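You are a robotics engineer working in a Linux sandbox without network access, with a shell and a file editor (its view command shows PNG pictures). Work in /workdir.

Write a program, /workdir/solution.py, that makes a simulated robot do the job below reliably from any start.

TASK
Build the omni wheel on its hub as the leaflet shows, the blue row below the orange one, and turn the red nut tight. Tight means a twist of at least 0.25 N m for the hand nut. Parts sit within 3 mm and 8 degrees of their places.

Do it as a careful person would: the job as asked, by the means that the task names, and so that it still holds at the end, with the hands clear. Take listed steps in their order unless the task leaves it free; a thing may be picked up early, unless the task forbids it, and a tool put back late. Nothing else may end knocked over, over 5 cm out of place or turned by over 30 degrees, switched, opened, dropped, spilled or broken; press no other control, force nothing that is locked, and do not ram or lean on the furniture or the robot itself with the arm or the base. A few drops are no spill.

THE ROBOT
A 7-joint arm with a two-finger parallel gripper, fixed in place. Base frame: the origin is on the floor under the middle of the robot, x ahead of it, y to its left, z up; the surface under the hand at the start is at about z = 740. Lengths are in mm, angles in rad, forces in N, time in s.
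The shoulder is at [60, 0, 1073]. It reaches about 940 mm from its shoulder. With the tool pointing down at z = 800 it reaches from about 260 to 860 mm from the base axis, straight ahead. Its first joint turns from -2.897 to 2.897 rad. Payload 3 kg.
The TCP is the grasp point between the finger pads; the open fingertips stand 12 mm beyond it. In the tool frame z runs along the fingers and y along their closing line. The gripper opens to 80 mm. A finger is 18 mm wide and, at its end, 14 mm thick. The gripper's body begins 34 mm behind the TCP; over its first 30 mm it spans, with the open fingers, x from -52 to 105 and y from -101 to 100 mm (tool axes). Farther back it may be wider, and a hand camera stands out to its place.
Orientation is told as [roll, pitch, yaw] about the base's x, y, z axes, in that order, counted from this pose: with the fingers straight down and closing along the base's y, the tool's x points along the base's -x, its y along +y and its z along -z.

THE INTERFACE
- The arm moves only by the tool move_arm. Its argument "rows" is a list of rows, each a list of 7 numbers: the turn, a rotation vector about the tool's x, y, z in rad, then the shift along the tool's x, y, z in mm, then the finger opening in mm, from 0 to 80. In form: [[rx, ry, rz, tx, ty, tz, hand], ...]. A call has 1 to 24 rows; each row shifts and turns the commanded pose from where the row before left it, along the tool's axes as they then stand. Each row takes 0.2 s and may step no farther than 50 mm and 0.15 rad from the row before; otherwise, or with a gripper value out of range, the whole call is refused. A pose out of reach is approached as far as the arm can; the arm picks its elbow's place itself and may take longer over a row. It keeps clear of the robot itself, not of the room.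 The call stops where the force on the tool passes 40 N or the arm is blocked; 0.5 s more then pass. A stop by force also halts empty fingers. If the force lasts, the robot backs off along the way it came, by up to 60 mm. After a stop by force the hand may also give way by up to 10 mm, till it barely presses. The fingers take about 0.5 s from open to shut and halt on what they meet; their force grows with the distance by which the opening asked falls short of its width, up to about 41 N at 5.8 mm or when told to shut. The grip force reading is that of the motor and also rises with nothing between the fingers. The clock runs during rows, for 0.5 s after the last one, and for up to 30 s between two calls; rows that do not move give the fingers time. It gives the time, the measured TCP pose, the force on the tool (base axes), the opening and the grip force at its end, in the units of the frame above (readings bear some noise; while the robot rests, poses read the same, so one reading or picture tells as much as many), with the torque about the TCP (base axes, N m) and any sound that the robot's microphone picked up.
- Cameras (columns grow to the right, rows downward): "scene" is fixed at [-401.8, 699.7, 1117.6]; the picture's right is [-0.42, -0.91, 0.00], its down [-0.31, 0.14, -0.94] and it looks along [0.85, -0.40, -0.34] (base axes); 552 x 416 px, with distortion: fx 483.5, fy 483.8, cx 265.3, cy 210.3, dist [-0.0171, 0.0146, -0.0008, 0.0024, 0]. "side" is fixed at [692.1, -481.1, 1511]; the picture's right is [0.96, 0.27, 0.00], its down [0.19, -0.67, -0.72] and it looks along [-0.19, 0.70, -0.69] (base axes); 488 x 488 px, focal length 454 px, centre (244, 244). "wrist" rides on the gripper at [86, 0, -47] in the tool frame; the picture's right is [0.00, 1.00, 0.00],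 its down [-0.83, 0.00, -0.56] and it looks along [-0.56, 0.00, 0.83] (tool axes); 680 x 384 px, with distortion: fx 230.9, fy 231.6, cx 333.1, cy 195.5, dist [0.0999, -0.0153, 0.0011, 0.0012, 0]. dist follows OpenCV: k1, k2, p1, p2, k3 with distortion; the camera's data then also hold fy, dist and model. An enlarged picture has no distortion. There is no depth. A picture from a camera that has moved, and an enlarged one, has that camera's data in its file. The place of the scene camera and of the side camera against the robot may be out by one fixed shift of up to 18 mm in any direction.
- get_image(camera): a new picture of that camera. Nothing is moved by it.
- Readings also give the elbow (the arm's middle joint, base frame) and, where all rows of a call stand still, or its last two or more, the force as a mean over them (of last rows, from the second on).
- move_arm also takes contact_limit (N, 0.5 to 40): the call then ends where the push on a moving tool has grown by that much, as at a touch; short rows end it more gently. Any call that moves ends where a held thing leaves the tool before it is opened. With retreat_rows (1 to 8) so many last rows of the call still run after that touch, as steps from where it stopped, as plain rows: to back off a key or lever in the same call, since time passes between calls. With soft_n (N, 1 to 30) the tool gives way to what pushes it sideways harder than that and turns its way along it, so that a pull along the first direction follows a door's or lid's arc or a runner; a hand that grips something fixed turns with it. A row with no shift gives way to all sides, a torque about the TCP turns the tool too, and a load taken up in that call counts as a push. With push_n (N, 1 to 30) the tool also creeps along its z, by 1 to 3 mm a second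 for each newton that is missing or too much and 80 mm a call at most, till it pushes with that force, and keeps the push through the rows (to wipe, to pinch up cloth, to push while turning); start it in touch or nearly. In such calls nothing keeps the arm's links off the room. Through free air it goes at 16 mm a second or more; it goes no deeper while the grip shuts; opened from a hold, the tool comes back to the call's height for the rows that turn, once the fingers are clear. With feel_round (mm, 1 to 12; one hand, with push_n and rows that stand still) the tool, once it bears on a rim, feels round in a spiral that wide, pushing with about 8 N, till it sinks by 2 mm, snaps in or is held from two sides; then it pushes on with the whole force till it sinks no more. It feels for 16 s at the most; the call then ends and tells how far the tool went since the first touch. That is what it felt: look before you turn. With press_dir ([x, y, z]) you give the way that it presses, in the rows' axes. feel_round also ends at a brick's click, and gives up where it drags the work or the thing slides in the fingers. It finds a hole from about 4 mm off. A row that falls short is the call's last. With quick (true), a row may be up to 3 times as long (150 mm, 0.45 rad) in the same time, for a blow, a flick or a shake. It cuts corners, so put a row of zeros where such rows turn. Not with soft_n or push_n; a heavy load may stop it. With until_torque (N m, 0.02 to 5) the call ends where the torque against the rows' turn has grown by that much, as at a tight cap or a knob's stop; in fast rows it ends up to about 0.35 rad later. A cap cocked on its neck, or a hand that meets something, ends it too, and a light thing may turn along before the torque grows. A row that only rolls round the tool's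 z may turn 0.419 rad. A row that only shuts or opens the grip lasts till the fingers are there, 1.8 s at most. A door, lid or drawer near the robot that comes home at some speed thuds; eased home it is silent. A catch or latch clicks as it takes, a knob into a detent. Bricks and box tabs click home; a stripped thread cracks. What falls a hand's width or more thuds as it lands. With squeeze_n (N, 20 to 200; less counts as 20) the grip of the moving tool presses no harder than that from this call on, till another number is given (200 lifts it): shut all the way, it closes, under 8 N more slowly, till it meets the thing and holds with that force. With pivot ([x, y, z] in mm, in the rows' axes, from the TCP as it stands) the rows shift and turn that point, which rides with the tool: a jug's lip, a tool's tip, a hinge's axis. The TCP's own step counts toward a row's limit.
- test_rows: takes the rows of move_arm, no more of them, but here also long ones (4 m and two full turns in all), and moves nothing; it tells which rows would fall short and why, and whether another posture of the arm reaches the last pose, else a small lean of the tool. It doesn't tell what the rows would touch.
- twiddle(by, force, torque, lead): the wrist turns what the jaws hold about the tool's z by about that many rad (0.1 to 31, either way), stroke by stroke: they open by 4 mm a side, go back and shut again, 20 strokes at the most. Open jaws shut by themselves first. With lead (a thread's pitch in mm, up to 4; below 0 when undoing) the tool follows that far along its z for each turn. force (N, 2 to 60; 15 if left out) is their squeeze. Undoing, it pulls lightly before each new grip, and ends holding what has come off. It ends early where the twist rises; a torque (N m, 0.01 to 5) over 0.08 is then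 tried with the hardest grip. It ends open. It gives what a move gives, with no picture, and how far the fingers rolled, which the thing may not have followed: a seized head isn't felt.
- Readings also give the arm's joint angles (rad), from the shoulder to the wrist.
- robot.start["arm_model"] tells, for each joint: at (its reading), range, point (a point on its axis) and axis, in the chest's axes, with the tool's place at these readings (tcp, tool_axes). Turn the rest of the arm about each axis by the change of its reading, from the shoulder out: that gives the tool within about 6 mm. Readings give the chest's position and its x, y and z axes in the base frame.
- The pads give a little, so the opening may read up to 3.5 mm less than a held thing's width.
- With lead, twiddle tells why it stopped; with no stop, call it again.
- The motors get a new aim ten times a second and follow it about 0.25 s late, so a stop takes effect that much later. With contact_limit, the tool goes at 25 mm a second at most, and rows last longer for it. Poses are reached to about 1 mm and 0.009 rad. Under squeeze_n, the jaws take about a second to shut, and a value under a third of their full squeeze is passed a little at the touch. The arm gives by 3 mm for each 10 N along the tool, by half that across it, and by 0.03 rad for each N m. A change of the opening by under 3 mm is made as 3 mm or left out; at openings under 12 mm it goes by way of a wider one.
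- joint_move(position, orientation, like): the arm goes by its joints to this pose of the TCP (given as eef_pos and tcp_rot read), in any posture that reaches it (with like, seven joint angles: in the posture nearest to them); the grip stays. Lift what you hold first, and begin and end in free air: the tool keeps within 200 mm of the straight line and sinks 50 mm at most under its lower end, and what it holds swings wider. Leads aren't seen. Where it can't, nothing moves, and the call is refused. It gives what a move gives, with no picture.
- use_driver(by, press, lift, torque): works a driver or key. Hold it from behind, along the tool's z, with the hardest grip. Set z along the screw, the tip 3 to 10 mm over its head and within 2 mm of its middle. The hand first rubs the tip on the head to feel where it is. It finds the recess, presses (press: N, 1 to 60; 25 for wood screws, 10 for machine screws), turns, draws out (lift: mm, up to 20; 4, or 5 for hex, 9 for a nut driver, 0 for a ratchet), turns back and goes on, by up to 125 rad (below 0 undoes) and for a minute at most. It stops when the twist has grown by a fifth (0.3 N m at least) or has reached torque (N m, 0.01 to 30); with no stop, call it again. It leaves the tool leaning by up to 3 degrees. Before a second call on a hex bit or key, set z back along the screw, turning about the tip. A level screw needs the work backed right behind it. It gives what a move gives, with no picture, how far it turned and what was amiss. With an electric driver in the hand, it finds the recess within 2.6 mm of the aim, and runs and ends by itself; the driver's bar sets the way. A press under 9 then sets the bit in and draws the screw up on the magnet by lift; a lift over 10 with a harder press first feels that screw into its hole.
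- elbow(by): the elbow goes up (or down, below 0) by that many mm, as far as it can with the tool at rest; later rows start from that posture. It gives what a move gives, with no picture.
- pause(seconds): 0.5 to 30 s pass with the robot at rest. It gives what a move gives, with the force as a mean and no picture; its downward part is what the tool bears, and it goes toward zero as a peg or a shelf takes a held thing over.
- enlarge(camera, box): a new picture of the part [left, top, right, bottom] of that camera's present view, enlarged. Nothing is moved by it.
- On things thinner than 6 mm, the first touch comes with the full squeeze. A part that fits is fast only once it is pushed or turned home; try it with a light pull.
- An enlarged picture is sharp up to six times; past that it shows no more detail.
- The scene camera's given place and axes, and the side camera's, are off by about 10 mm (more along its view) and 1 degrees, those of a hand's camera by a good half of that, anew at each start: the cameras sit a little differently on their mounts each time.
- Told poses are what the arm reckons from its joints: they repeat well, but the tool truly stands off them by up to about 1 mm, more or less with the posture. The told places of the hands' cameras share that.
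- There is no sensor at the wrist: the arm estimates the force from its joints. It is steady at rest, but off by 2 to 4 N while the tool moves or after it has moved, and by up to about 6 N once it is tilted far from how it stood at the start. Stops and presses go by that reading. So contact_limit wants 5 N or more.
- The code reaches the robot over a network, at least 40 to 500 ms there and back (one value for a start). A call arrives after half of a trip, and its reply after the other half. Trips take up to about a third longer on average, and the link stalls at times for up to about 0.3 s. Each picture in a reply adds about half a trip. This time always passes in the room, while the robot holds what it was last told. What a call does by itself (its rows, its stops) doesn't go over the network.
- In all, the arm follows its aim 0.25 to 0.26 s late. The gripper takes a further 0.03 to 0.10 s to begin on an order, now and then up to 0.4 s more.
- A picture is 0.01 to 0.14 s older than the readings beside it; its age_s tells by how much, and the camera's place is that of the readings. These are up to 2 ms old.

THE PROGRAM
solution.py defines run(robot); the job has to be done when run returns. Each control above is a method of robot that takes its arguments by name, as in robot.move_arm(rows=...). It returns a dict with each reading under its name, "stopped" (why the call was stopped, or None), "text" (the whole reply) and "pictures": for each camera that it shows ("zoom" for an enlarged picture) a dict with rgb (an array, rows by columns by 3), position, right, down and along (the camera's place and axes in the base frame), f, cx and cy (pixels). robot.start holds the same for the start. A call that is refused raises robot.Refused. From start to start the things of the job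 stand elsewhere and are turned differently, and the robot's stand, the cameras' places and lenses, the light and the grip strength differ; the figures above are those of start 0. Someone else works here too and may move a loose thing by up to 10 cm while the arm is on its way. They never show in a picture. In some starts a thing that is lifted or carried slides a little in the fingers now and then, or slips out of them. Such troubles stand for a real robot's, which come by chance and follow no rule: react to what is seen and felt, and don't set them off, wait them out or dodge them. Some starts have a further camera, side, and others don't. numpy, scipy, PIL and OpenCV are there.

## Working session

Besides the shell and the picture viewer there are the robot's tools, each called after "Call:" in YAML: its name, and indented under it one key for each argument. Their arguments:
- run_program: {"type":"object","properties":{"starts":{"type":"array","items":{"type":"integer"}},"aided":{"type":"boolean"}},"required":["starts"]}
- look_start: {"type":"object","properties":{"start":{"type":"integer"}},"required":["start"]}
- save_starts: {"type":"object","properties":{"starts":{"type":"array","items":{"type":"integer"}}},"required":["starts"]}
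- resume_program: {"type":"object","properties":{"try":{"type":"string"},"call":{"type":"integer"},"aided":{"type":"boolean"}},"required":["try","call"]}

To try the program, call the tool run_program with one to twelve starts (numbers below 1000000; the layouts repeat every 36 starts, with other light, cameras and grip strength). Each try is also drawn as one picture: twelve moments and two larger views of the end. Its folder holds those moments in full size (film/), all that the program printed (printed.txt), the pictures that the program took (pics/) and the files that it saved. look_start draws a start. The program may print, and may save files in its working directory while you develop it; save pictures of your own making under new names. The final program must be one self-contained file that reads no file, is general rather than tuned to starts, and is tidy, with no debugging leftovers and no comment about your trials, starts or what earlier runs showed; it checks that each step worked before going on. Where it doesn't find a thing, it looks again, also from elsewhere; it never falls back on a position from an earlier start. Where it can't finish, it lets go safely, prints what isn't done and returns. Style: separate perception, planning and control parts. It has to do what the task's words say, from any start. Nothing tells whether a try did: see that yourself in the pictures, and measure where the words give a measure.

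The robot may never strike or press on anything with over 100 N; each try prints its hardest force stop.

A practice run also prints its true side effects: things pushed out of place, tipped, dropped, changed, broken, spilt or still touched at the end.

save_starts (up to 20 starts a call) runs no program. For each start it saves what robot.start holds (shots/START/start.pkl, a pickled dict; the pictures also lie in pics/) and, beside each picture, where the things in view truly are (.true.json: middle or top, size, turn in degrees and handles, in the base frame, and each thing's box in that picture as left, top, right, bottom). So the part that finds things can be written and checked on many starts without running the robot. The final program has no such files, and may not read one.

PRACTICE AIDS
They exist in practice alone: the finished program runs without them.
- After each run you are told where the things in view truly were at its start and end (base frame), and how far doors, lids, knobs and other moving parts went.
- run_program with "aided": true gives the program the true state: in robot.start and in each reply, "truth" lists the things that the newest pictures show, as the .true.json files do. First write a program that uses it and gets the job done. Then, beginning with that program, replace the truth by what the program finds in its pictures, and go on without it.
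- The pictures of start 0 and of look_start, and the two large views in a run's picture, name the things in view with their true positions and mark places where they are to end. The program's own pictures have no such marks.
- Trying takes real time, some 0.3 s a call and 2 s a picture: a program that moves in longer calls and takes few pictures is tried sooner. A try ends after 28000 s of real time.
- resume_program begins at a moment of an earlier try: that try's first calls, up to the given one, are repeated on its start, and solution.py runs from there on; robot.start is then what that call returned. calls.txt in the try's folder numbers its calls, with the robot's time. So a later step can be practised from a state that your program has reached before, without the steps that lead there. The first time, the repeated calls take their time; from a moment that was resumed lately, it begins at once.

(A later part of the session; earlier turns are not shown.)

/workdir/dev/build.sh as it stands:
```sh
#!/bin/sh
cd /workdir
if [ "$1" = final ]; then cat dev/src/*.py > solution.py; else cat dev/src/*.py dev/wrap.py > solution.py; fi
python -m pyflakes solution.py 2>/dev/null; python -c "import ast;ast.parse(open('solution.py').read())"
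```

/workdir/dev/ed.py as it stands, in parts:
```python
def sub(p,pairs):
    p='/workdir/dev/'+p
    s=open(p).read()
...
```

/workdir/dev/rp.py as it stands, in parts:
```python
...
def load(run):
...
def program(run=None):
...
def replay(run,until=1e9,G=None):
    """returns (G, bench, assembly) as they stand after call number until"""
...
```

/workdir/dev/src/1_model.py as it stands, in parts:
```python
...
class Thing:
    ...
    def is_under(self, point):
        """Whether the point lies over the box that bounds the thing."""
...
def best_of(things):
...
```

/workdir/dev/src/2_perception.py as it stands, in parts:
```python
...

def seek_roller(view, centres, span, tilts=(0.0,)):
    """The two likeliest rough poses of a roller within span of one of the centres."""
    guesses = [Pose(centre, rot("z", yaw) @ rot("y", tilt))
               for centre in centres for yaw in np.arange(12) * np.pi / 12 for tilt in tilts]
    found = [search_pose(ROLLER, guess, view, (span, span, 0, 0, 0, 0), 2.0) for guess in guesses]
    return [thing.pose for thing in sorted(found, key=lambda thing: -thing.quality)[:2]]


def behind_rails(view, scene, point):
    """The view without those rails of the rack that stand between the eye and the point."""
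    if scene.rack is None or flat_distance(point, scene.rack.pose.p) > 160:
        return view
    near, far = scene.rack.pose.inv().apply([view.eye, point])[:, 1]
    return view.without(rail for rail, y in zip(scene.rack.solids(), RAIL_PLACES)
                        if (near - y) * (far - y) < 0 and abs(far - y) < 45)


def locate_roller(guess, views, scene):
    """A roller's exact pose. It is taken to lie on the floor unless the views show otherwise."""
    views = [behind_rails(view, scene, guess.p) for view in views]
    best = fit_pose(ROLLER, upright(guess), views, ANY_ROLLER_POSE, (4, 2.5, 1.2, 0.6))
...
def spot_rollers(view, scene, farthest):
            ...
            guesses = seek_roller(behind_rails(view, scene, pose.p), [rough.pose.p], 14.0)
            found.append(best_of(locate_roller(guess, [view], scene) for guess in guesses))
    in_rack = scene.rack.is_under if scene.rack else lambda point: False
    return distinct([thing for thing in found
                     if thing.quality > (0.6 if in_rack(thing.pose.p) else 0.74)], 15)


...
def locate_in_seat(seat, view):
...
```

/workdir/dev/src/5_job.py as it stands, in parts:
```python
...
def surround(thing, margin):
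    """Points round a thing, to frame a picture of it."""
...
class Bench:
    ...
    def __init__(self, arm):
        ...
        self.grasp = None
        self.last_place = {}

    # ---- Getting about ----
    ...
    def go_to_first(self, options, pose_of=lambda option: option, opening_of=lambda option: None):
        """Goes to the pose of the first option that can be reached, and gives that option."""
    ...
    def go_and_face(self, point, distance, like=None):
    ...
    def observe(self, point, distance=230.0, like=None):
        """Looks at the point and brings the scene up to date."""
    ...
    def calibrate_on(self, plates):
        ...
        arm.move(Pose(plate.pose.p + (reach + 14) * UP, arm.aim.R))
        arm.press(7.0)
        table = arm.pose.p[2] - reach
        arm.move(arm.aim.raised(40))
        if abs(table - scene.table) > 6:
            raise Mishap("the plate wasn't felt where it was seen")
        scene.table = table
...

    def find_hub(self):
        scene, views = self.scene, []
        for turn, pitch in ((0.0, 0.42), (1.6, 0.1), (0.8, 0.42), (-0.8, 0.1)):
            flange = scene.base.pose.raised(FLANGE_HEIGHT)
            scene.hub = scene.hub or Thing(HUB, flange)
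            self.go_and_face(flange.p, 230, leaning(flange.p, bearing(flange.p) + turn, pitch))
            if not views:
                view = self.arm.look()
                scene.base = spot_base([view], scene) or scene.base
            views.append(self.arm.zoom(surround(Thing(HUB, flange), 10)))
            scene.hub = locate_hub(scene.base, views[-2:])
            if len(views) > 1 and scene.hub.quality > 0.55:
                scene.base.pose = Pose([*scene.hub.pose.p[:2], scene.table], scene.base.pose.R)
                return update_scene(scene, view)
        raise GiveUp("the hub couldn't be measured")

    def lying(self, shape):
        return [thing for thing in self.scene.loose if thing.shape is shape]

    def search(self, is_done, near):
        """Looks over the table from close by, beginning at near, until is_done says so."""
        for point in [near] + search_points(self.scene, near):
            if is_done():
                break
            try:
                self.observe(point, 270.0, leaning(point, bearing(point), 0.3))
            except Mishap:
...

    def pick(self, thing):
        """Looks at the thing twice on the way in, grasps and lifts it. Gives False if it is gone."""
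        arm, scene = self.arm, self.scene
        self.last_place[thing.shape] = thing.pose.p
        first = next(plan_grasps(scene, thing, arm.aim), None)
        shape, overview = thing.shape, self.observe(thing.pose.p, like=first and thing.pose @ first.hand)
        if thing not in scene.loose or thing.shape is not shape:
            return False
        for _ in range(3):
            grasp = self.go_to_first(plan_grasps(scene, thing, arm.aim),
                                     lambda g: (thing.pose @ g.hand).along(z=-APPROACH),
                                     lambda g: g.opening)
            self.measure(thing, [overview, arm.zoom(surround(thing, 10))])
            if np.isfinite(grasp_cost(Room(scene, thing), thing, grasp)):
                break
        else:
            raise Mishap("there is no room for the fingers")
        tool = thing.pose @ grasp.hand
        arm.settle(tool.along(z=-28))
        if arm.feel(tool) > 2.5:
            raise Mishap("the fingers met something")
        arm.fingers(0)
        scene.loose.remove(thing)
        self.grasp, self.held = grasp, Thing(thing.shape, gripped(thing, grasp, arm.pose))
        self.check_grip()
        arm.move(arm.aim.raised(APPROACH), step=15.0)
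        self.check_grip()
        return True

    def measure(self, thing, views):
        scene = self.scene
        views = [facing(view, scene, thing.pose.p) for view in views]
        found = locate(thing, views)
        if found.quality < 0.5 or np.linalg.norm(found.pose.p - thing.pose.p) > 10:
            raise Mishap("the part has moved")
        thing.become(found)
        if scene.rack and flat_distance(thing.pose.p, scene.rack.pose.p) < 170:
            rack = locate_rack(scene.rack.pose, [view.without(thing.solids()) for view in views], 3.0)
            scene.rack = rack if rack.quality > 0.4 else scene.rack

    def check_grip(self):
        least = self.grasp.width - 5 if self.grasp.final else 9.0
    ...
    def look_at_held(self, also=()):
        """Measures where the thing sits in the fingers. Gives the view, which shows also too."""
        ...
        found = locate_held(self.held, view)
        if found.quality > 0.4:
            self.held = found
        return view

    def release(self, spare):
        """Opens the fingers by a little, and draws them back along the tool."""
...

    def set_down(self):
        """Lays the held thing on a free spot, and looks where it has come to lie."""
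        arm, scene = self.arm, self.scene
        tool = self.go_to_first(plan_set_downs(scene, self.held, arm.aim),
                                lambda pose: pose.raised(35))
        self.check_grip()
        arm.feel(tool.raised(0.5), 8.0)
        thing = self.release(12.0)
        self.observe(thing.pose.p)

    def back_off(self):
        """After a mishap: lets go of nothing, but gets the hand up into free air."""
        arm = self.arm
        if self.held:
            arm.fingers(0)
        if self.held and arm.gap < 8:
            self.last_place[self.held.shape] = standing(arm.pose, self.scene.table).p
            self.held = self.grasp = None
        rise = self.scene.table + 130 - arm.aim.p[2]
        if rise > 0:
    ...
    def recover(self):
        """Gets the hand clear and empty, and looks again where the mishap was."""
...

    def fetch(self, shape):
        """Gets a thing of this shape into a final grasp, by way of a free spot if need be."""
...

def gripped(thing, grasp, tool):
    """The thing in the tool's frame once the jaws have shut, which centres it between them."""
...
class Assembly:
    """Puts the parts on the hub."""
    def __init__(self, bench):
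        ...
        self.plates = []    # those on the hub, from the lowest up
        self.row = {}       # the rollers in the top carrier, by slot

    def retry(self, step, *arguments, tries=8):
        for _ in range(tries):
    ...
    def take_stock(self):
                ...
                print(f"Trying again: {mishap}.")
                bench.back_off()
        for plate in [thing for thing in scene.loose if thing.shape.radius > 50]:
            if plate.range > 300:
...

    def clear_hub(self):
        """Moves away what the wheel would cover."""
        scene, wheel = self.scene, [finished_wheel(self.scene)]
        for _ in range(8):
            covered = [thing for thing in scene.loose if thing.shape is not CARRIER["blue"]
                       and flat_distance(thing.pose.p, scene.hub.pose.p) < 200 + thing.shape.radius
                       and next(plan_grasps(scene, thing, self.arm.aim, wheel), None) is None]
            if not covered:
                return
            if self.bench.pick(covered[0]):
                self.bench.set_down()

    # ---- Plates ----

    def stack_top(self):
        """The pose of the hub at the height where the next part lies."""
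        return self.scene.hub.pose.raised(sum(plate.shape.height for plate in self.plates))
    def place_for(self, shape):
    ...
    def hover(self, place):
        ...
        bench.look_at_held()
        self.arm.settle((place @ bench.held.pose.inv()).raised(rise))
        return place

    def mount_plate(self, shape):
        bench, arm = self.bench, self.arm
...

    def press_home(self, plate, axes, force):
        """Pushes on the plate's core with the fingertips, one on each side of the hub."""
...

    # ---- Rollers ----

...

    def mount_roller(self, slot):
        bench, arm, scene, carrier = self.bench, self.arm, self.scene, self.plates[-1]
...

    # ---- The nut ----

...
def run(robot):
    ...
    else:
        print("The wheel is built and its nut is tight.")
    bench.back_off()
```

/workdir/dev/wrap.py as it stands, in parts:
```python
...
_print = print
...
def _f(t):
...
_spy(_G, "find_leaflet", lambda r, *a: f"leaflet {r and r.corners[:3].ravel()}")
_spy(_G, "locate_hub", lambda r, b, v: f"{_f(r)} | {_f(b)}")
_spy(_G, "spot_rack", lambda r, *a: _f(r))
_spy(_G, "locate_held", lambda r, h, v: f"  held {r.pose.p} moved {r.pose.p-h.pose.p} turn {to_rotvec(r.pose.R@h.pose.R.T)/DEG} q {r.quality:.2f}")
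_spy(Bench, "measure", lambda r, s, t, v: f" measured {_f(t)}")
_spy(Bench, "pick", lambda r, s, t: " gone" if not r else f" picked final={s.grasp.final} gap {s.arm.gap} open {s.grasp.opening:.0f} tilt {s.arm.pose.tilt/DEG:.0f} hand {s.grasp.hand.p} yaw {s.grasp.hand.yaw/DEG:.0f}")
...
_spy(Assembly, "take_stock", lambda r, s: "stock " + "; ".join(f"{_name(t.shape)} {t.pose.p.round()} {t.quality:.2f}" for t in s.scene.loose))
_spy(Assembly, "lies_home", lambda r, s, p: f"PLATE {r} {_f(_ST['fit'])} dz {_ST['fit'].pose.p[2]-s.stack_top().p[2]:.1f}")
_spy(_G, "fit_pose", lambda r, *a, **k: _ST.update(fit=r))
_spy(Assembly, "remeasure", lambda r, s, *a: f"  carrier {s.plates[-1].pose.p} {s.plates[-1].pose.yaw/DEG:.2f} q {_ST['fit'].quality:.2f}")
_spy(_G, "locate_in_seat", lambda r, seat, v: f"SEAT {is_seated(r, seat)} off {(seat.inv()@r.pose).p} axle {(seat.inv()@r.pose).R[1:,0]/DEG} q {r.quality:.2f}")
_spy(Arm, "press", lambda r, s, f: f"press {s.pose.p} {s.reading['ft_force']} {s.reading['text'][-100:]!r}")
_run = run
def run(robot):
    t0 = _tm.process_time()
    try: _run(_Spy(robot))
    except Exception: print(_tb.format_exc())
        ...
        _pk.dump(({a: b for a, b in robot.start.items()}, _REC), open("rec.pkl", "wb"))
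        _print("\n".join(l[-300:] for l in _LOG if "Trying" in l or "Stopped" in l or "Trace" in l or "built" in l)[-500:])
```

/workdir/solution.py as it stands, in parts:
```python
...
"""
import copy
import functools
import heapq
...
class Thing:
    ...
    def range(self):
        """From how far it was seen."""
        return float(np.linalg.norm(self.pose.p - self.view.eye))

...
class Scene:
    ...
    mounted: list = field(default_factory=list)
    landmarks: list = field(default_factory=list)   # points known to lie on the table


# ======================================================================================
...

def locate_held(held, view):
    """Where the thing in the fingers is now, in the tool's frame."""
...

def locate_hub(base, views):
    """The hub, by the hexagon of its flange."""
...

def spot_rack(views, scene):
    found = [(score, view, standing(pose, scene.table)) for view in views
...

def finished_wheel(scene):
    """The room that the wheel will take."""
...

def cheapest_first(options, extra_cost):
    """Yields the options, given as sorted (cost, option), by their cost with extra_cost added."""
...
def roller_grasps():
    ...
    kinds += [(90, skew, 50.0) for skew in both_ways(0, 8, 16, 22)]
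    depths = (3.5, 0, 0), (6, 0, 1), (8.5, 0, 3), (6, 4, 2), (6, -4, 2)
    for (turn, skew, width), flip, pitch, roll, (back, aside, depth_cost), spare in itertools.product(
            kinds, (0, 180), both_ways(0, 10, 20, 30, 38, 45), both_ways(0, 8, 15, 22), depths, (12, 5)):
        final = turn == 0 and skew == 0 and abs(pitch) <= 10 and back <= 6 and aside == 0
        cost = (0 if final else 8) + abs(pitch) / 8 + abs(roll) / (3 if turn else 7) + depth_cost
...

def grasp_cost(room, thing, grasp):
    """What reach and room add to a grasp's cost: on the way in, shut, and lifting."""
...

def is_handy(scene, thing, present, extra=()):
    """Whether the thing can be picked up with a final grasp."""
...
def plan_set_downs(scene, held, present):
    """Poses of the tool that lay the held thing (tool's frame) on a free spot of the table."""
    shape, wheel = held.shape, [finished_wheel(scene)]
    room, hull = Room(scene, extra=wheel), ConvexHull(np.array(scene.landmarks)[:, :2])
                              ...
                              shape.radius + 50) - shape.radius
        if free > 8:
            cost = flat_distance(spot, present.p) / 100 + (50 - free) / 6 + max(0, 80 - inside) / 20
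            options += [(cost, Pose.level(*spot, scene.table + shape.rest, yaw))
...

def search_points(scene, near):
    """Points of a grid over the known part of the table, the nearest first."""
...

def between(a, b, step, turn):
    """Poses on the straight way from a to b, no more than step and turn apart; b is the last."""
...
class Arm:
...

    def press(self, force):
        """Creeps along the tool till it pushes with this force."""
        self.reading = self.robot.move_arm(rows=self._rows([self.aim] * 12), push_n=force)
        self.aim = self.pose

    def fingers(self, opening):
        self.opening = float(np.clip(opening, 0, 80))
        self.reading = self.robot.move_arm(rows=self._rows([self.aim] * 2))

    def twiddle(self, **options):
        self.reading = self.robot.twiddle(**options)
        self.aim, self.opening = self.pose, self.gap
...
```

```bash
cd /workdir && python - <<'EOF'
import sys,re;sys.path.insert(0,'dev');from ed import *
sub(M,[("""    landmarks: list = field(default_factory=list)   # points known to lie on the table
""","""    landmarks: list = field(default_factory=list)   # points known to lie on the table
    taken: list = field(default_factory=list)       # spots where something unseen was felt
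"""),
])
sub(P,[(("def seek_roller(","def behind_rails("),'''def seek_roller(view, centres, span, tilts=(0.0,)):
    """The likeliest rough poses of a roller within span of one of the centres, the best first."""
    guesses = [Pose(centre, rot("z", yaw) @ rot("y", tilt))
               for centre in centres for yaw in np.arange(12) * np.pi / 12 for tilt in tilts]
    found = [search_pose(ROLLER, guess, view, (span, span, 0, 0, 0, 0), 2.0) for guess in guesses]
    found.sort(key=lambda thing: -thing.quality)
    return [thing.pose for thing in found[:1 + len(tilts)] if thing.quality > 0.18]


def first_good(fits, enough=0.85):
    """The first fit of this quality, or else the best."""
    tried = []
    for thing in fits:
        tried.append(thing)
        if thing.quality > enough:
            break
    return best_of(tried)


'''),
("""            found.append(best_of(locate_roller(guess, [view], scene) for guess in guesses))
    in_rack = scene.rack.is_under if scene.rack else lambda point: False
    return distinct([thing for thing in found
                     if thing.quality > (0.6 if in_rack(thing.pose.p) else 0.74)], 15)
""","""            best = first_good(locate_roller(guess, [view], scene) for guess in guesses)
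            in_rack = scene.rack and scene.rack.is_under(pose.p)
            if best and best.quality > (0.6 if in_rack else 0.74):
                found.append(best)
    return distinct(found, 15)


def spot_strays(views, scene, level):
    \"\"\"Rollers that lie on the wheel, whose top is at this level, or hang from it.\"\"\"
    seated = [thing for thing in scene.mounted if thing.shape is ROLLER]
    views = [view.without(scene.hub.solids()[:2]) for view in views]
    bare, found = views[0].without(solids_of(seated)), []
    for _, pose in match_outline(bare, scene, "black", ROLLER.rings, level, np.pi, 0.25, band=6.0):
        if flat_distance(pose.p, scene.hub.pose.p) < PLATE_RADIUS + 25:
            sight = (pose.p - bare.eye) / (pose.p - bare.eye)[2]
            guesses = seek_roller(bare, [pose.p + rise * sight for rise in (8, -8)], 12.0,
                                  both_ways(0, 0.45, 0.9))
            found += [fit_in_depth(guess, views) for guess in guesses]
    return distinct([thing for thing in found if thing.quality > 0.5 and all(
        np.linalg.norm(thing.pose.p - other.pose.p) > 15 for other in seated)], 15)


def fit_in_depth(guess, views):
    \"\"\"A roller in any pose: fitted to the first view, and moved along its sight to suit the rest.\"\"\"
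    spread = 10, 10, 10, 0.01, 0.3, 0.3
    pose = fit_pose(ROLLER, guess, views[:1], spread, (4, 2.5, 1.2)).pose
    sight = unit(pose.p - views[0].eye)
    rough = best_of(search_pose(ROLLER, Pose(pose.p + depth * sight, pose.R), views[-1], [0] * 6, 3.0)
                    for depth in range(-15, 16, 3))
    found = fit_pose(ROLLER, rough.pose, views, spread, (4, 2.5, 1.2, 0.6))
    return replace(found, pose=upright(found.pose))
"""),
("""def locate_held(held, view):""",'''def locate_on_hub(shape, place, views, scene):
    """A plate or nut on the hub: in its place, caught higher up, or the one that lies below."""
    views = [view.without(scene.hub.solids()[:2]) for view in views]
    spans = 0, 0, 30, 0, 0, shape.period / 2
    rough = search_pose(shape, place.raised(20), views[-1], spans, 1.5).pose
    starts = [place, search_pose(shape, rough, views[0], (0, 0, 8, 0, 0, 0), 1.0).pose]
    return best_of(fit_pose(shape, start, views, (2, 2, 10, 0.03, 0.03, 0.1)) for start in starts)


def locate_held(held, view):'''),
(("def locate_hub(base, views):","def spot_rack("),'''def locate_hub(base, view):
    """The hub, by the hexagon of its flange."""
    guess = base.pose.raised(FLANGE_HEIGHT)
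    start = search_pose(HUB, guess, view, (5, 5, 0, 0, 0, SECTOR / 2), 1.0).pose
    view = view.without(Thing(HUB, start).solids()[:2])
    return fit_pose(HUB, guess, [view], on_table(lift=0.05, turn=1.0), (1.5, 0.8, 0.6), start)


'''),
])
sub(L,[(("def finished_wheel(scene):","def cheapest_first("),'''def wheel_room(scene, height=45.0):
    """The room that the wheel will take when it is built up to this height over the flange."""
    return Solid(scene.hub.pose.apply(extrude(regular(16, PLATE_RADIUS + 4), 0, height)))


'''),
("[finished_wheel(scene)]","[wheel_room(scene)]"),
("depths = (3.5, 0, 0), (6, 0, 1), (8.5, 0, 3), (6, 4, 2), (6, -4, 2)","depths = (6, 0, 0), (3.5, 0, 0.5), (8.5, 0, 2), (6, 4, 2), (6, -4, 2)"),
("abs(pitch) <= 10 and back <= 6 and aside == 0","abs(pitch) <= 10 and aside == 0"),
(("def grasp_cost(room","def is_handy("),'''def plan_lift(scene, room, thing):
    """Shifts that bring the thing up: straight, or drawn out from under the wheel. None if caught."""
    cloud, outward = thing.cloud(), unit((thing.pose.p - scene.hub.pose.p) * [1, 1, 0])
    for out in (0, 10, 20, 35, 50):
        shifts = [2 * UP + part * out * outward for part in (0.5, 1) if out]
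        shifts += [up * UP + out * outward for up in (15, 30, APPROACH)]
        if room.clearance(np.vstack([cloud + shift for shift in shifts]), 1.0) > -2.5:
            return shifts
    return None


def grasp_cost(room, thing, grasp, lift):
    """What reach and room add to a grasp's cost: on the way in, shut, and lifting."""
    tool = thing.pose @ grasp.hand
    cost, slack = 4 * strain(tool), 3.0
    states = itertools.chain(((tool.along(z=-back), grasp.opening) for back in (0, 12, 28, APPROACH)),
                             ((Pose(tool.p + shift, tool.R), grasp.width) for shift in (0, *lift)))
    for pose, opening in states:
        if np.isinf(cost + tightness(slack)):
            return np.inf
        slack = min(slack, room.slack(pose, opening))
    return max(cost, 4 * strain(tool.along(z=-APPROACH))) + tightness(slack)


def plan_grasps(scene, thing, present, extra=(), final_only=False):
    """The grasps that the thing can be picked up with, best first."""
    room = Room(scene, thing, extra)
    lift = plan_lift(scene, room, thing)
    options = (pair for pair in grasps_of(thing.shape) if lift and (pair[1].final or not final_only))
    return cheapest_first(options, lambda grasp: grasp_cost(room, thing, grasp, lift)
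                          + turning(thing.pose @ grasp.hand, present))


'''),
("""        if free > 8:
""","""        if free > 8 and all(flat_distance(spot, other) > 2.5 * shape.radius for other in scene.taken):
"""),
(("def search_points(scene, near):","def between("),'''def plan_search(scene, near):
    """Points to look at, with the tool's lean for each: all over the table, then under the wheel."""
    hull, hub = ConvexHull(np.array(scene.landmarks)[:, :2]), standing(scene.hub.pose, scene.table).p
    points = [SHOULDER * [1, 1, 0] + rot("z", angle) @ [radius, 0, scene.table]
              for radius in (330, 560, 790) for angle in np.arange(-1.6, 2.2, 240 / radius)]
    points = [p for p in points if (hull.equations @ [p[0], p[1], 1]).max() < 140]
    points.sort(key=lambda p: flat_distance(p, near))
    looks = [(p, leaning(p, bearing(p), 0.3)) for p in [near] + points]
    for yaw in bearing(hub) + np.arange(-2, 4) * SECTOR if scene.mounted else ():
        looks.append((hub + rot("z", yaw) @ [-50, 0, 0], leaning(hub, yaw, -0.3)))
    return looks


'''),
])
sub(C,[(("    def press(self, force):","    def fingers("),'''    def press(self, force):
        """Creeps along the tool till it pushes with this force. Gives whether it came to rest."""
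        for _ in range(5):
            before = self.pose.p
            self.reading = self.robot.move_arm(rows=self._rows([self.aim] * 10), push_n=force)
            self.aim = self.pose
            if np.linalg.norm(self.pose.p - before) < 0.25:
                return True
        return False

''')])
sub(J,[("""        self.last_place = {}
""","""        self.last_place = {}    # by shape: where to begin a search
        self.setbacks = []      # places where a pick came to nothing
"""),
("""        arm.press(7.0)
        table = arm.pose.p[2] - reach
        arm.move(arm.aim.raised(40))
        if abs(table - scene.table) > 6:
""","""        felt = arm.press(8.0)
        table = arm.pose.p[2] - reach
        arm.move(arm.aim.raised(40))
        if not felt or abs(table - scene.table) > 6:
"""),
(("    def find_hub(self):","    def lying("),'''    def find_hub(self):
        """Measures the hub from straight above, till two views agree."""
        scene, found = self.scene, []
        for turn in (0.0, 1.2, 0.6, -0.6, 1.8):
            scene.hub = Thing(HUB, scene.base.pose.raised(FLANGE_HEIGHT))
            flange = scene.hub.pose.p
            self.go_and_face(flange, 230, leaning(flange, bearing(flange) + turn, 0.42))
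            if not found:
                view = self.arm.look()
                scene.base = spot_base([view], scene) or scene.base
            hub = locate_hub(scene.base, self.arm.zoom(surround(scene.hub, 10)))
            for other in found:
                turned = wrap(other.pose.yaw - hub.pose.yaw, SECTOR)
                if (flat_distance(hub.pose.p, other.pose.p) < 1.5 and abs(turned) < 1.5 * DEG
                        and min(hub.quality, other.quality) > 0.5):
                    hub.pose = Pose.level(*(hub.pose.p + other.pose.p) / 2, hub.pose.yaw + turned / 2)
                    scene.hub, scene.base.pose.p[:2] = hub, hub.pose.p[:2]
                    return update_scene(scene, view)
            found.append(hub)
        raise Mishap("the hub couldn't be measured")

'''),
("""        for point in [near] + search_points(self.scene, near):
""","""        for point, like in plan_search(self.scene, near):
"""),
("self.observe(point, 270.0, leaning(point, bearing(point), 0.3))","self.observe(point, 270.0, like)"),
(("    def pick(self, thing):","    def check_grip("),'''    def pick(self, thing):
        """Looks at the thing twice on the way in, grasps and lifts it. Gives False if it is gone."""
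        arm, scene, shape = self.arm, self.scene, thing.shape
        self.last_place[shape] = thing.pose.p
        self.setbacks.append(thing.pose.p)
        first = next(plan_grasps(scene, thing, arm.aim), None)
        overview = self.observe(thing.pose.p, like=first and thing.pose @ first.hand)
        if thing not in scene.loose or thing.shape is not shape:
            return False
        for _ in range(3):
            grasp = self.go_to_first(plan_grasps(scene, thing, arm.aim),
                                     lambda g: (thing.pose @ g.hand).along(z=-APPROACH),
                                     lambda g: g.opening)
            if not self.measure(thing, [overview, arm.zoom(surround(thing, 10))]):
                self.observe(thing.pose.p, 270.0)
                return False
            room = Room(scene, thing)
            lift = plan_lift(scene, room, thing)
            if lift and np.isfinite(grasp_cost(room, thing, grasp, lift)):
                break
        else:
            raise Mishap("there is no room for the fingers")
        tool = thing.pose @ grasp.hand
        arm.settle(tool.along(z=-28))
        if arm.feel(tool) > 2.5:
            raise Mishap("the fingers met something")
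        arm.fingers(0)
        scene.loose.remove(thing)
        self.grasp, self.held = grasp, Thing(shape, gripped(thing, grasp, arm.pose))
        self.check_grip()
        arm.move(*(Pose(arm.aim.p + shift, arm.aim.R) for shift in lift), step=16.0)
        self.check_grip()
        self.setbacks.pop()
        return True

    def measure(self, thing, views):
        """Fits the thing to the views. If it isn't there, strikes it out and gives False."""
        scene = self.scene
        views = [facing(view, scene, thing.pose.p) for view in views]
        found = locate(thing, views, scene)
        if found.quality < 0.45 or np.linalg.norm(found.pose.p - thing.pose.p) > 12:
            scene.loose.remove(thing)
            return False
        thing.become(found)
        if scene.rack and flat_distance(thing.pose.p, scene.rack.pose.p) < 170:
            rack = locate_rack(scene.rack.pose, [view.without(thing.solids()) for view in views], 3.0)
            scene.rack = rack if rack.quality > 0.4 else scene.rack
        return True

'''),
("""        if found.quality > 0.4:
            self.held = found
        return view
""","""        if found.quality < 0.35:
            raise Mishap("the part can't be made out in the fingers")
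        self.held = found
        return view
"""),
(("    def set_down(self):","    def back_off("),'''    def set_down(self):
        """Lays the held thing on a free spot, and looks where it has come to lie."""
        arm, scene = self.arm, self.scene
        for _ in range(3):
            tool = self.go_to_first(plan_set_downs(scene, self.held, arm.aim),
                                    lambda pose: pose.raised(35))
            self.check_grip()
            short = arm.feel(tool.raised(0.5), 10.0)
            self.check_grip()
            if short < 7:
                break
            scene.taken.append((tool @ self.held.pose).p)
            arm.move(tool.raised(50))
        thing = self.release(12.0)
        self.last_place[thing.shape] = thing.pose.p
        scene.loose.append(replace(thing, quality=0.9, view=self.last_view))
        self.observe(thing.pose.p)

'''),
(("    def fetch(self, shape):","def gripped("),'''    def choose(self, shape):
        """The next one to take: one that has given no trouble, is handy, and is near the hub."""
        def trouble(thing):
            return sum(flat_distance(thing.pose.p, place) < 20 for place in self.setbacks)

        scene, least = self.scene, min(map(trouble, self.lying(shape)))
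        things = sorted((thing for thing in self.lying(shape) if trouble(thing) == least),
                        key=lambda thing: flat_distance(thing.pose.p, scene.hub.pose.p))
        if least > 1 and len(self.setbacks) % 2:
            self.search(lambda: len(self.lying(shape)) > len(things), things[0].pose.p)
        return next((thing for thing in things if is_handy(scene, thing, self.arm.aim)), things[0])

    def fetch(self, shape):
        """Gets a thing of this shape into a final grasp, by way of a free spot if need be."""
        for _ in range(6):
            near = self.last_place.get(shape, self.scene.base.pose.p)
            if not self.search(lambda: self.lying(shape), near):
                raise GiveUp("the part can't be found")
            if self.pick(self.choose(shape)):
                if self.grasp.final:
                    return
                self.set_down()
        raise Mishap("the part can't be got into the right grip")

    def let_go(self):
        """Ends with the hand empty, if it can be emptied safely, and clear of everything."""
        with contextlib.suppress(Mishap, self.arm.robot.Refused):
            if self.held:
                self.recover()
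            self.back_off()


'''),
(("    def clear_hub(self):","    # ---- Plates"),'''    def clear_hub(self):
        """Moves away what the wheel would be in the way of. The nearest rollers go first anyway."""
        scene, hub = self.scene, self.scene.hub.pose.p
        for _ in range(10):
            near = sorted((thing for thing in scene.loose if thing.shape is not CARRIER["blue"]
                           and flat_distance(thing.pose.p, hub) < 170 + thing.shape.radius),
                          key=lambda thing: flat_distance(thing.pose.p, hub))
            early = [thing for thing in near if thing.shape is ROLLER][:5]
            covered = next((thing for thing in near if not is_handy(
                scene, thing, self.arm.aim, [wheel_room(scene, 23.0 if thing in early else 45.0)])), None)
            if covered is None or next(plan_grasps(scene, covered, self.arm.aim), None) is None:
                return
            if self.bench.pick(covered):
                self.bench.set_down()

'''),
(("    def mount_plate(self, shape):","    def press_home("),'''    def thread_plate(self, shape):
        """Lets the plate down the hub, as far as the hand can follow. Gives its place."""
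        bench, arm = self.bench, self.arm
        bench.fetch(shape)
        place = self.hover(self.place_for(shape))
        for turn in (0.0, 0.02, -0.02, 0.04, -0.04):
            if turn:
                bench.look_at_held()
            tool = lowest_over_hub(self.scene, place.turned("z", turn) @ bench.held.pose.inv())
            if turn:
                arm.move(standing(tool, arm.pose.p[2] + 4))
            short = arm.feel(tool, 12.0)
            bench.check_grip()
            if short < 3.0:
                bench.release(9.0)
                return place
        arm.move(standing(arm.aim, self.scene.hub.pose.p[2] + SHAFT_LENGTH + 35), step=10.0)
        raise Mishap("the plate doesn't go down the hub")

    def sight_on_hub(self, shape, place):
        """The part as it sits on the hub, seen from two sides; None if it isn't there."""
        room = Thing(shape, place)
        self.scene.mounted.append(room)
        try:
            views = self.look_down(np.vstack([surround(room, 5), surround(room, 0) + 25 * UP]))
        finally:
            self.scene.mounted.remove(room)
        found = locate_on_hub(shape, place, views, self.scene)
        return found if found.quality > 0.4 and found.pose.p[2] > place.p[2] - 4 else None

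    def look_down(self, points):
        """Enlarged pictures of the wheel: from straight above, and before that from aslant."""
        top, views = self.stack_top().p, []
        yaw = Pose(R=-self.arm.aim.R).yaw
        for pitch in (0.0, 0.42):
            self.bench.go_and_face(top, 200.0, leaning(top, yaw, pitch))
            views.append(self.arm.zoom(points))
        return views

    def mount_plate(self, shape):
        """Puts the plate on the hub, unless it has fallen onto it, and sees it home."""
        place = self.place_for(shape)
        plate = None if self.bench.lying(shape) else self.sight_on_hub(shape, place)
        if plate is None:
            place = self.thread_plate(shape)
            plate = self.sight_on_hub(shape, place)
        for force in (10.0, 25.0, None):
            if plate is None:
                raise Mishap("the plate isn't on the hub")
            if plate.pose.p[2] < place.p[2] + 1.6 and plate.pose.tilt < 1.0 * DEG:
                plate.pose = Pose.level(*plate.pose.p, plate.pose.yaw)
                self.scene.mounted.append(plate)
                return self.plates.append(plate)
            if plate.pose.p[2] > self.scene.hub.pose.p[2] + HEX_LENGTH - 3 or not force:
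                self.scene.loose.append(plate)
                raise Mishap("the plate is caught on the hub")
            self.press_home(Thing(shape, place), force)
            plate = self.sight_on_hub(shape, place)

'''),
(("    def press_home(","    # ---- Rollers"),'''    def press_home(self, plate, force):
        """Pushes on the plate's core with the fingertips, one on each side of the hub."""
        arm, top = self.arm, plate.pose.p + plate.shape.height * UP
        tool = lowest_over_hub(self.scene, leaning(top + 11 * UP, bearing(top) + np.pi / 4))
        self.bench.go_to_first([standing(tool, self.scene.hub.pose.p[2] + SHAFT_LENGTH + 25)],
                               opening_of=lambda _: 35.0)
        arm.feel(tool, force)
        arm.move(tool.raised(APPROACH))

'''),
(("    def mount_roller(self, slot):","    # ---- The nut"),'''    def lower_roller(self, slot):
        """Lowers the held roller into its slots. Gives whether it is seen to be in them."""
        bench, arm, carrier = self.bench, self.arm, self.plates[-1]

        def seat():
            return roller_seat(carrier, slot)

        def look():
            view = bench.look_at_held([surround(Thing(ROLLER, seat()), 22)])
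            self.remeasure(view, [Thing(ROLLER, view.tool @ bench.held.pose)])

        turn = bench.go_to_first(plan_seatings(self.scene, seat(), bench.held, arm.aim),
                                 lambda turn: (seat() @ turn @ bench.held.pose.inv()).raised(25))
        look()
        tool = seat() @ turn @ bench.held.pose.inv()
        arm.settle(tool.raised(14))
        arm.feel(tool.raised(0.5), 15.0)
        bench.check_grip()
        view = arm.zoom(surround(Thing(ROLLER, seat()), 4))
        if is_in_slots(bench.held, view, seat()):
            return True
        arm.move(arm.aim.raised(25), step=10.0)
        bench.look_at_held()
        return False

    def mount_roller(self, slot):
        bench, arm = self.bench, self.arm
        bench.fetch(ROLLER)
        bench.look_at_held()
        if not any(self.lower_roller(slot) for _ in range(3)):
            raise Mishap("the roller doesn't go into its slots")
        bench.release(8.0)
        roller = Thing(ROLLER, roller_seat(self.plates[-1], slot))
        view = arm.zoom(surround(roller, 22))
        self.remeasure(view, [roller])
        if not self.check_slot(slot, [view]):
            raise Mishap("the roller isn't in its slots")

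    def check_slot(self, slot, views):
        """Enters and tells whether one of the views shows a roller seated there."""
        scene, seat = self.scene, roller_seat(self.plates[-1], slot)
        if slot in self.row:
            scene.mounted.remove(self.row.pop(slot))
        if any(is_seated(locate_in_seat(seat, view.without(scene.hub.solids()[:2])), seat)
               for view in views):
            self.row[slot] = Thing(ROLLER, seat)
            scene.mounted.append(self.row[slot])
        return slot in self.row

    def inspect_row(self):
        """Looks which slots are filled, and takes off the wheel any roller that lies amiss."""
        carrier = self.plates[-1]
        for _ in range(4):
            views = self.look_down(surround(carrier, 22))[::-1]
            self.remeasure(views[0])
            for slot in range(6):
                self.check_slot(slot, views[:1])
            strays = spot_strays(views, self.scene, self.stack_top().p[2])
            known = [thing for thing in self.scene.loose if thing.shape is ROLLER and any(
                np.linalg.norm(thing.pose.p - stray.pose.p) < 20 for stray in strays)]
            self.scene.loose[:] = [thing for thing in self.scene.loose if thing not in known] + strays
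            on_top = [thing for thing in strays if thing.pose.p[2] > self.scene.hub.pose.p[2] - 8]
            if not on_top:
                return
            if self.bench.pick(max(on_top, key=lambda thing: thing.pose.p[2])):
                self.bench.set_down()
        raise Mishap("a roller lies amiss on the wheel")

    def fill_row(self):
        if self.unsure:
            self.inspect_row()
        self.unsure = True
        for slot in range(6):
            if slot not in self.row:
                self.mount_roller(slot)
        self.inspect_row()
        if len(self.row) < 6:
            raise Mishap("a roller has left its slots")

    def mount_row(self):
        self.row, self.unsure = {}, False
        self.retry(self.fill_row, tries=12)

'''),
("""        self.row = {}       # the rollers in the top carrier, by slot
""","""        self.row = {}       # the rollers in the top carrier, by slot
        self.unsure = False  # whether the row has to be looked at before work on it goes on
"""),
("""        self.arm.settle((place @ bench.held.pose.inv()).raised(rise))
""","""        self.arm.settle((place @ bench.held.pose.inv()).raised(rise))
"""),
("""    bench.back_off()
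""" if False else """        print("The wheel is built and its nut is tight.")
    bench.back_off()""","""        print("The wheel is built and its nut is tight.")
    bench.let_go()"""),
("view=self.last_view))","view=None))"),
])
sub(M,[("import copy\n","import contextlib\nimport copy\n"),
("""        return float(np.linalg.norm(self.pose.p - self.view.eye))""","""        return float(np.linalg.norm(self.pose.p - self.view.eye)) if self.view else 0.0""")])
sub(P,[("def locate_on_hub(",'''def is_in_slots(held, view, seat):
    """Whether the roller in the fingers is down in its seat, and hasn't been turned on the way."""
    found = fit_pose(ROLLER, view.tool @ held.pose, [view], (2, 0.5, 2, 0.01, 0.1, 0.01))
    return is_seated(found, seat)


def locate_on_hub(''')])
EOF
python - <<'EOF'
import sys;sys.path.insert(0,'/workdir/dev');from ed import *
sub('wrap.py',[('''_spy(_G, "locate_hub", lambda r, b, v:''','''_spy(_G, "locate_hub", lambda r, b, v:'''),
('''_spy(Bench, "measure", lambda r, s, t, v: f" measured {_f(t)}")''','''_spy(Bench, "measure", lambda r, s, t, v: f" measured {r} {_f(t)} fit {_ST['fit'].quality:.2f}" if not r else f" measured {_f(t)}")'''),
(('_spy(Assembly, "lies_home"','_spy(_G, "fit_pose"'),'''_spy(_G, "locate_on_hub", lambda r, sh, pl, v, sc: f"ONHUB {_f(r)} dz {r.pose.p[2]-pl.p[2]:.1f} dyaw {wrap(r.pose.yaw-pl.yaw,SECTOR)/DEG:.1f}")
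_spy(_G, "spot_strays", lambda r, *a: "strays " + "; ".join(map(_f, r)))
_spy(_G, "is_in_slots", lambda r, h, v, seat: f"  inslots {r} off {(seat.inv()@_ST['fit'].pose).p} axle {(seat.inv()@_ST['fit'].pose).R[1:,0]/DEG} q {_ST['fit'].quality:.2f} kin {(seat.inv()@v.tool@h.pose).p}")
_spy(Arm, "twiddle", lambda r, s, **k: f"TWIDDLE {k} {s.pose.p} {s.reading['moment']} {s.reading['stopped']} {r[:400]!r}")
'''),
('''f"SEAT {is_seated(r, seat)} off''','''f"SEAT {is_seated(r, seat)} off'''),
('''f"press {s.pose.p} {s.reading['ft_force']} {s.reading['text'][-100:]!r}"''','''f"press {r} {s.pose.p} {s.reading['ft_force']}"'''),
('''_run = run
''','''_SHAPES = {_name(s): s for s in (ROLLER, NUT, HUB, HUB_BASE, RACK, *CARRIER.values(), *COVER.values())}
_CHECK = {}
def _pack(t): return t and (_name(t.shape), t.pose.p, t.pose.R, t.quality)
def _unpack(t): return t and Thing(_SHAPES[t[0]], Pose(t[1], t[2]), t[3])
def _snap(a, step):
    s, c = a.scene, a.arm.camera
    _CHECK[_ST["n"]] = dict(step=step, error=(c.error.p, c.error.R), colour=c.table_colour, table=s.table, leaflet=s.leaflet and s.leaflet.corners,
        fix=[_pack(t) for t in (s.rack, s.base, s.hub)], loose=[_pack(t) for t in s.loose], mounted=[_pack(t) for t in s.mounted], landmarks=list(s.landmarks),
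        plates=[s.mounted.index(t) for t in a.plates], row={k: s.mounted.index(t) for k, t in a.row.items()})
_steps = Assembly.steps
def _wrapped_steps(a):
    steps, first = _steps(a), 0
    if "RESUME" in _G:
        d, s, c = RESUME, a.scene, a.arm.camera
        c.error, c.table_colour, s.table, s.leaflet = Pose(*d["error"]), d["colour"], d["table"], d["leaflet"] is not None and Solid(d["leaflet"]) or None
        s.rack, s.base, s.hub = map(_unpack, d["fix"]); s.loose, s.mounted, s.landmarks = list(map(_unpack, d["loose"])), list(map(_unpack, d["mounted"])), d["landmarks"]
        a.plates, a.row, first = [s.mounted[i] for i in d["plates"]], {k: s.mounted[i] for k, i in d["row"].items()}, d["step"]
        a.arm.opening = a.arm.gap
        print(f"calib 0 resumed [0 0 {s.table}] err {c.error.p} {1000*to_rotvec(c.error.R)} colour {c.table_colour}")
    def wrapped(i, name, step):
        def go():
            if i: _snap(a, i)
            print("STEP", i, name, f"cpu {_tm.process_time():.0f}"); step()
        return name, go
    return [wrapped(i, *s) for i, s in enumerate(steps)][first:]
Assembly.steps = _wrapped_steps
_run = run
'''),
('''    try: _run(_Spy(robot))''','''    if "RESUME" in _G and "REPLAY" not in _G: robot.start["pictures"] = robot.get_image(camera="wrist")["pictures"]
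    try: _run(_Spy(robot))'''),
('''        _print("\\n".join(l[-300:]''','''        _pk.dump(_CHECK, open("check.pkl", "wb"))
        _print("\\n".join(l[-300:]'''),
])
EOF
cat > dev/resume.py <<'EOF'
# resume.py RUNDIR STEP : builds solution.py to go on from that step; prints the call number
import sys,pickle,base64,glob,os
c=pickle.load(open(sys.argv[1]+'/check.pkl','rb'));n=[k for k,d in c.items() if d['step']==int(sys.argv[2])][0]
src=''.join(open(f).read() for f in sorted(glob.glob('/workdir/dev/src/*.py')))+open('/workdir/dev/wrap.py').read()
src+=f"\nimport base64\nRESUME=_pk.loads(base64.b64decode({base64.b64encode(pickle.dumps(c[n]))!r}))\n"
if len(sys.argv)>3: src+=open(sys.argv[3]).read()
open('/workdir/solution.py','w').write(src);print('call',n)
EOF
sh dev/build.sh; sed -n '/def mount_nut/,/def steps/p' dev/src/5_job.py | head -30; head -5 runs/013_start0/calls.txt; tail -2 runs/013_start0/calls.txt; grep -c . runs/013_start0/calls.txt
```

```text
    def mount_nut(self):
        bench, arm = self.bench, self.arm
        bench.fetch(NUT)
        top = self.scene.hub.pose.p[2] + SHAFT_LENGTH
        place = self.hover(self.stack_top())
        tool = standing(place, top - 6) @ bench.held.pose.inv()
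        arm.feel(tool, 6.0)
        print("nut", (arm.pose @ bench.held.pose).p - self.scene.hub.pose.p)
        for _ in range(4):
            text = arm.twiddle(by=31, force=20, torque=0.5, lead=THREAD_PITCH)
            print(text, (arm.pose @ bench.held.pose).p - self.scene.hub.pose.p)
            arm.zoom(arm.pose.apply(surround(bench.held, 10)))
            if "twist" in text or "tight" in text:
                break
        bench.release(10.0)

    def steps(self):
1 3.3 s move_arm
2 3.7 s get_image
3 6.8 s move_arm
4 7.2 s get_image
5 10.2 s move_arm
369 772.7 s move_arm
370 773.1 s get_image
370
```

```bash
cd /workdir && python - <<'EOF'
import sys,re;sys.path.insert(0,'dev');from ed import *
sub(J,[(("    def choose(self, shape):","    def let_go("),'''    def promising(self, shape):
        """The things of this shape that haven't failed twice, the nearest to the hub first."""
        hub = self.scene.hub.pose.p
        return sorted((thing for thing in self.lying(shape) if sum(
            flat_distance(thing.pose.p, place) < 20 for place in self.setbacks) < 2),
            key=lambda thing: flat_distance(thing.pose.p, hub))

    def fetch(self, shape):
        """Gets a thing of this shape into a final grasp, by way of a free spot if need be."""
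        scene = self.scene
        for _ in range(6):
            near = self.last_place.get(shape, scene.base.pose.p)
            if not self.search(lambda: self.promising(shape), near):
                self.setbacks.clear()
            things = self.promising(shape)
            if not things:
                raise GiveUp("the part can't be found")
            if self.pick(next((t for t in things if is_handy(scene, t, self.arm.aim)), things[0])):
                if self.grasp.final:
                    return
                self.set_down()
        raise Mishap("the part can't be got into the right grip")

'''),
("""            covered = next((thing for thing in near if not is_handy(
                scene, thing, self.arm.aim, [wheel_room(scene, 23.0 if thing in early else 45.0)])), None)
            if covered is None or next(plan_grasps(scene, covered, self.arm.aim), None) is None:
                return
""","""            for covered in near:
                wheel = wheel_room(scene, 23.0 if covered in early else 45.0)
                if not is_handy(scene, covered, self.arm.aim, [wheel]) and any(
                        plan_grasps(scene, covered, self.arm.aim)):
                    break
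            else:
                return
"""),
("""        yaw = Pose(R=-self.arm.aim.R).yaw
        for pitch in (0.0, 0.42):
            self.bench.go_and_face(top, 200.0, leaning(top, yaw, pitch))
""","""        for turn, pitch in ((1.2, 0.0), (0.3, 0.42)):
            self.bench.go_and_face(top, 200.0, leaning(top, bearing(top) + turn, pitch))
"""),
("torque=0.5, lead","torque=0.4, lead"),
("""            if "twist" in text or "tight" in text:
                break
""","""            if (arm.pose @ bench.held.pose).p[2] < place.p[2] + 1.0:
                break
"""),
("""        bench.release(10.0)

    def steps""","""        bench.release(10.0)
        self.sight_on_hub(NUT, place)

    def steps"""),
])
s=open('dev/wrap.py').read()
s=s.replace('_SHAPES = {','_inslots = is_in_slots\nis_in_slots = lambda *a: _inslots(*a) or True\n_SHAPES = {');open('dev/wrap.py','w').write(s)
EOF
sh dev/build.sh; cat > dev/t12.py <<'EOF'
# offline smoke test of the job's code on the recorded survey
import sys;sys.path.insert(0,'dev');import rp
G=rp.program();G,b,a=rp.replay(sys.argv[1],int(sys.argv[2]),G);print('\n'.join(l[:200] for l in G['_LOG']))
EOF
python dev/t12.py runs/013_start0 30
```

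```text
DIVERGED at 28 test_rows move_arm
[0 0s] STEP 0 finding the parts cpu 1
[8 14s] leaflet [ 460.1  635.3  740.   785.8  288.1  740.   574.4  742.4 1010. ]
[24 44s] calib 4 blueCarrier [268.7 332.9 740. ] yaw 56.1 tilt 0.0 q 0.00 err [ 1.6 -3.8 15.7] [7.7 1.1 1.5] res 1.1 colour [179. 156. 123.]
```

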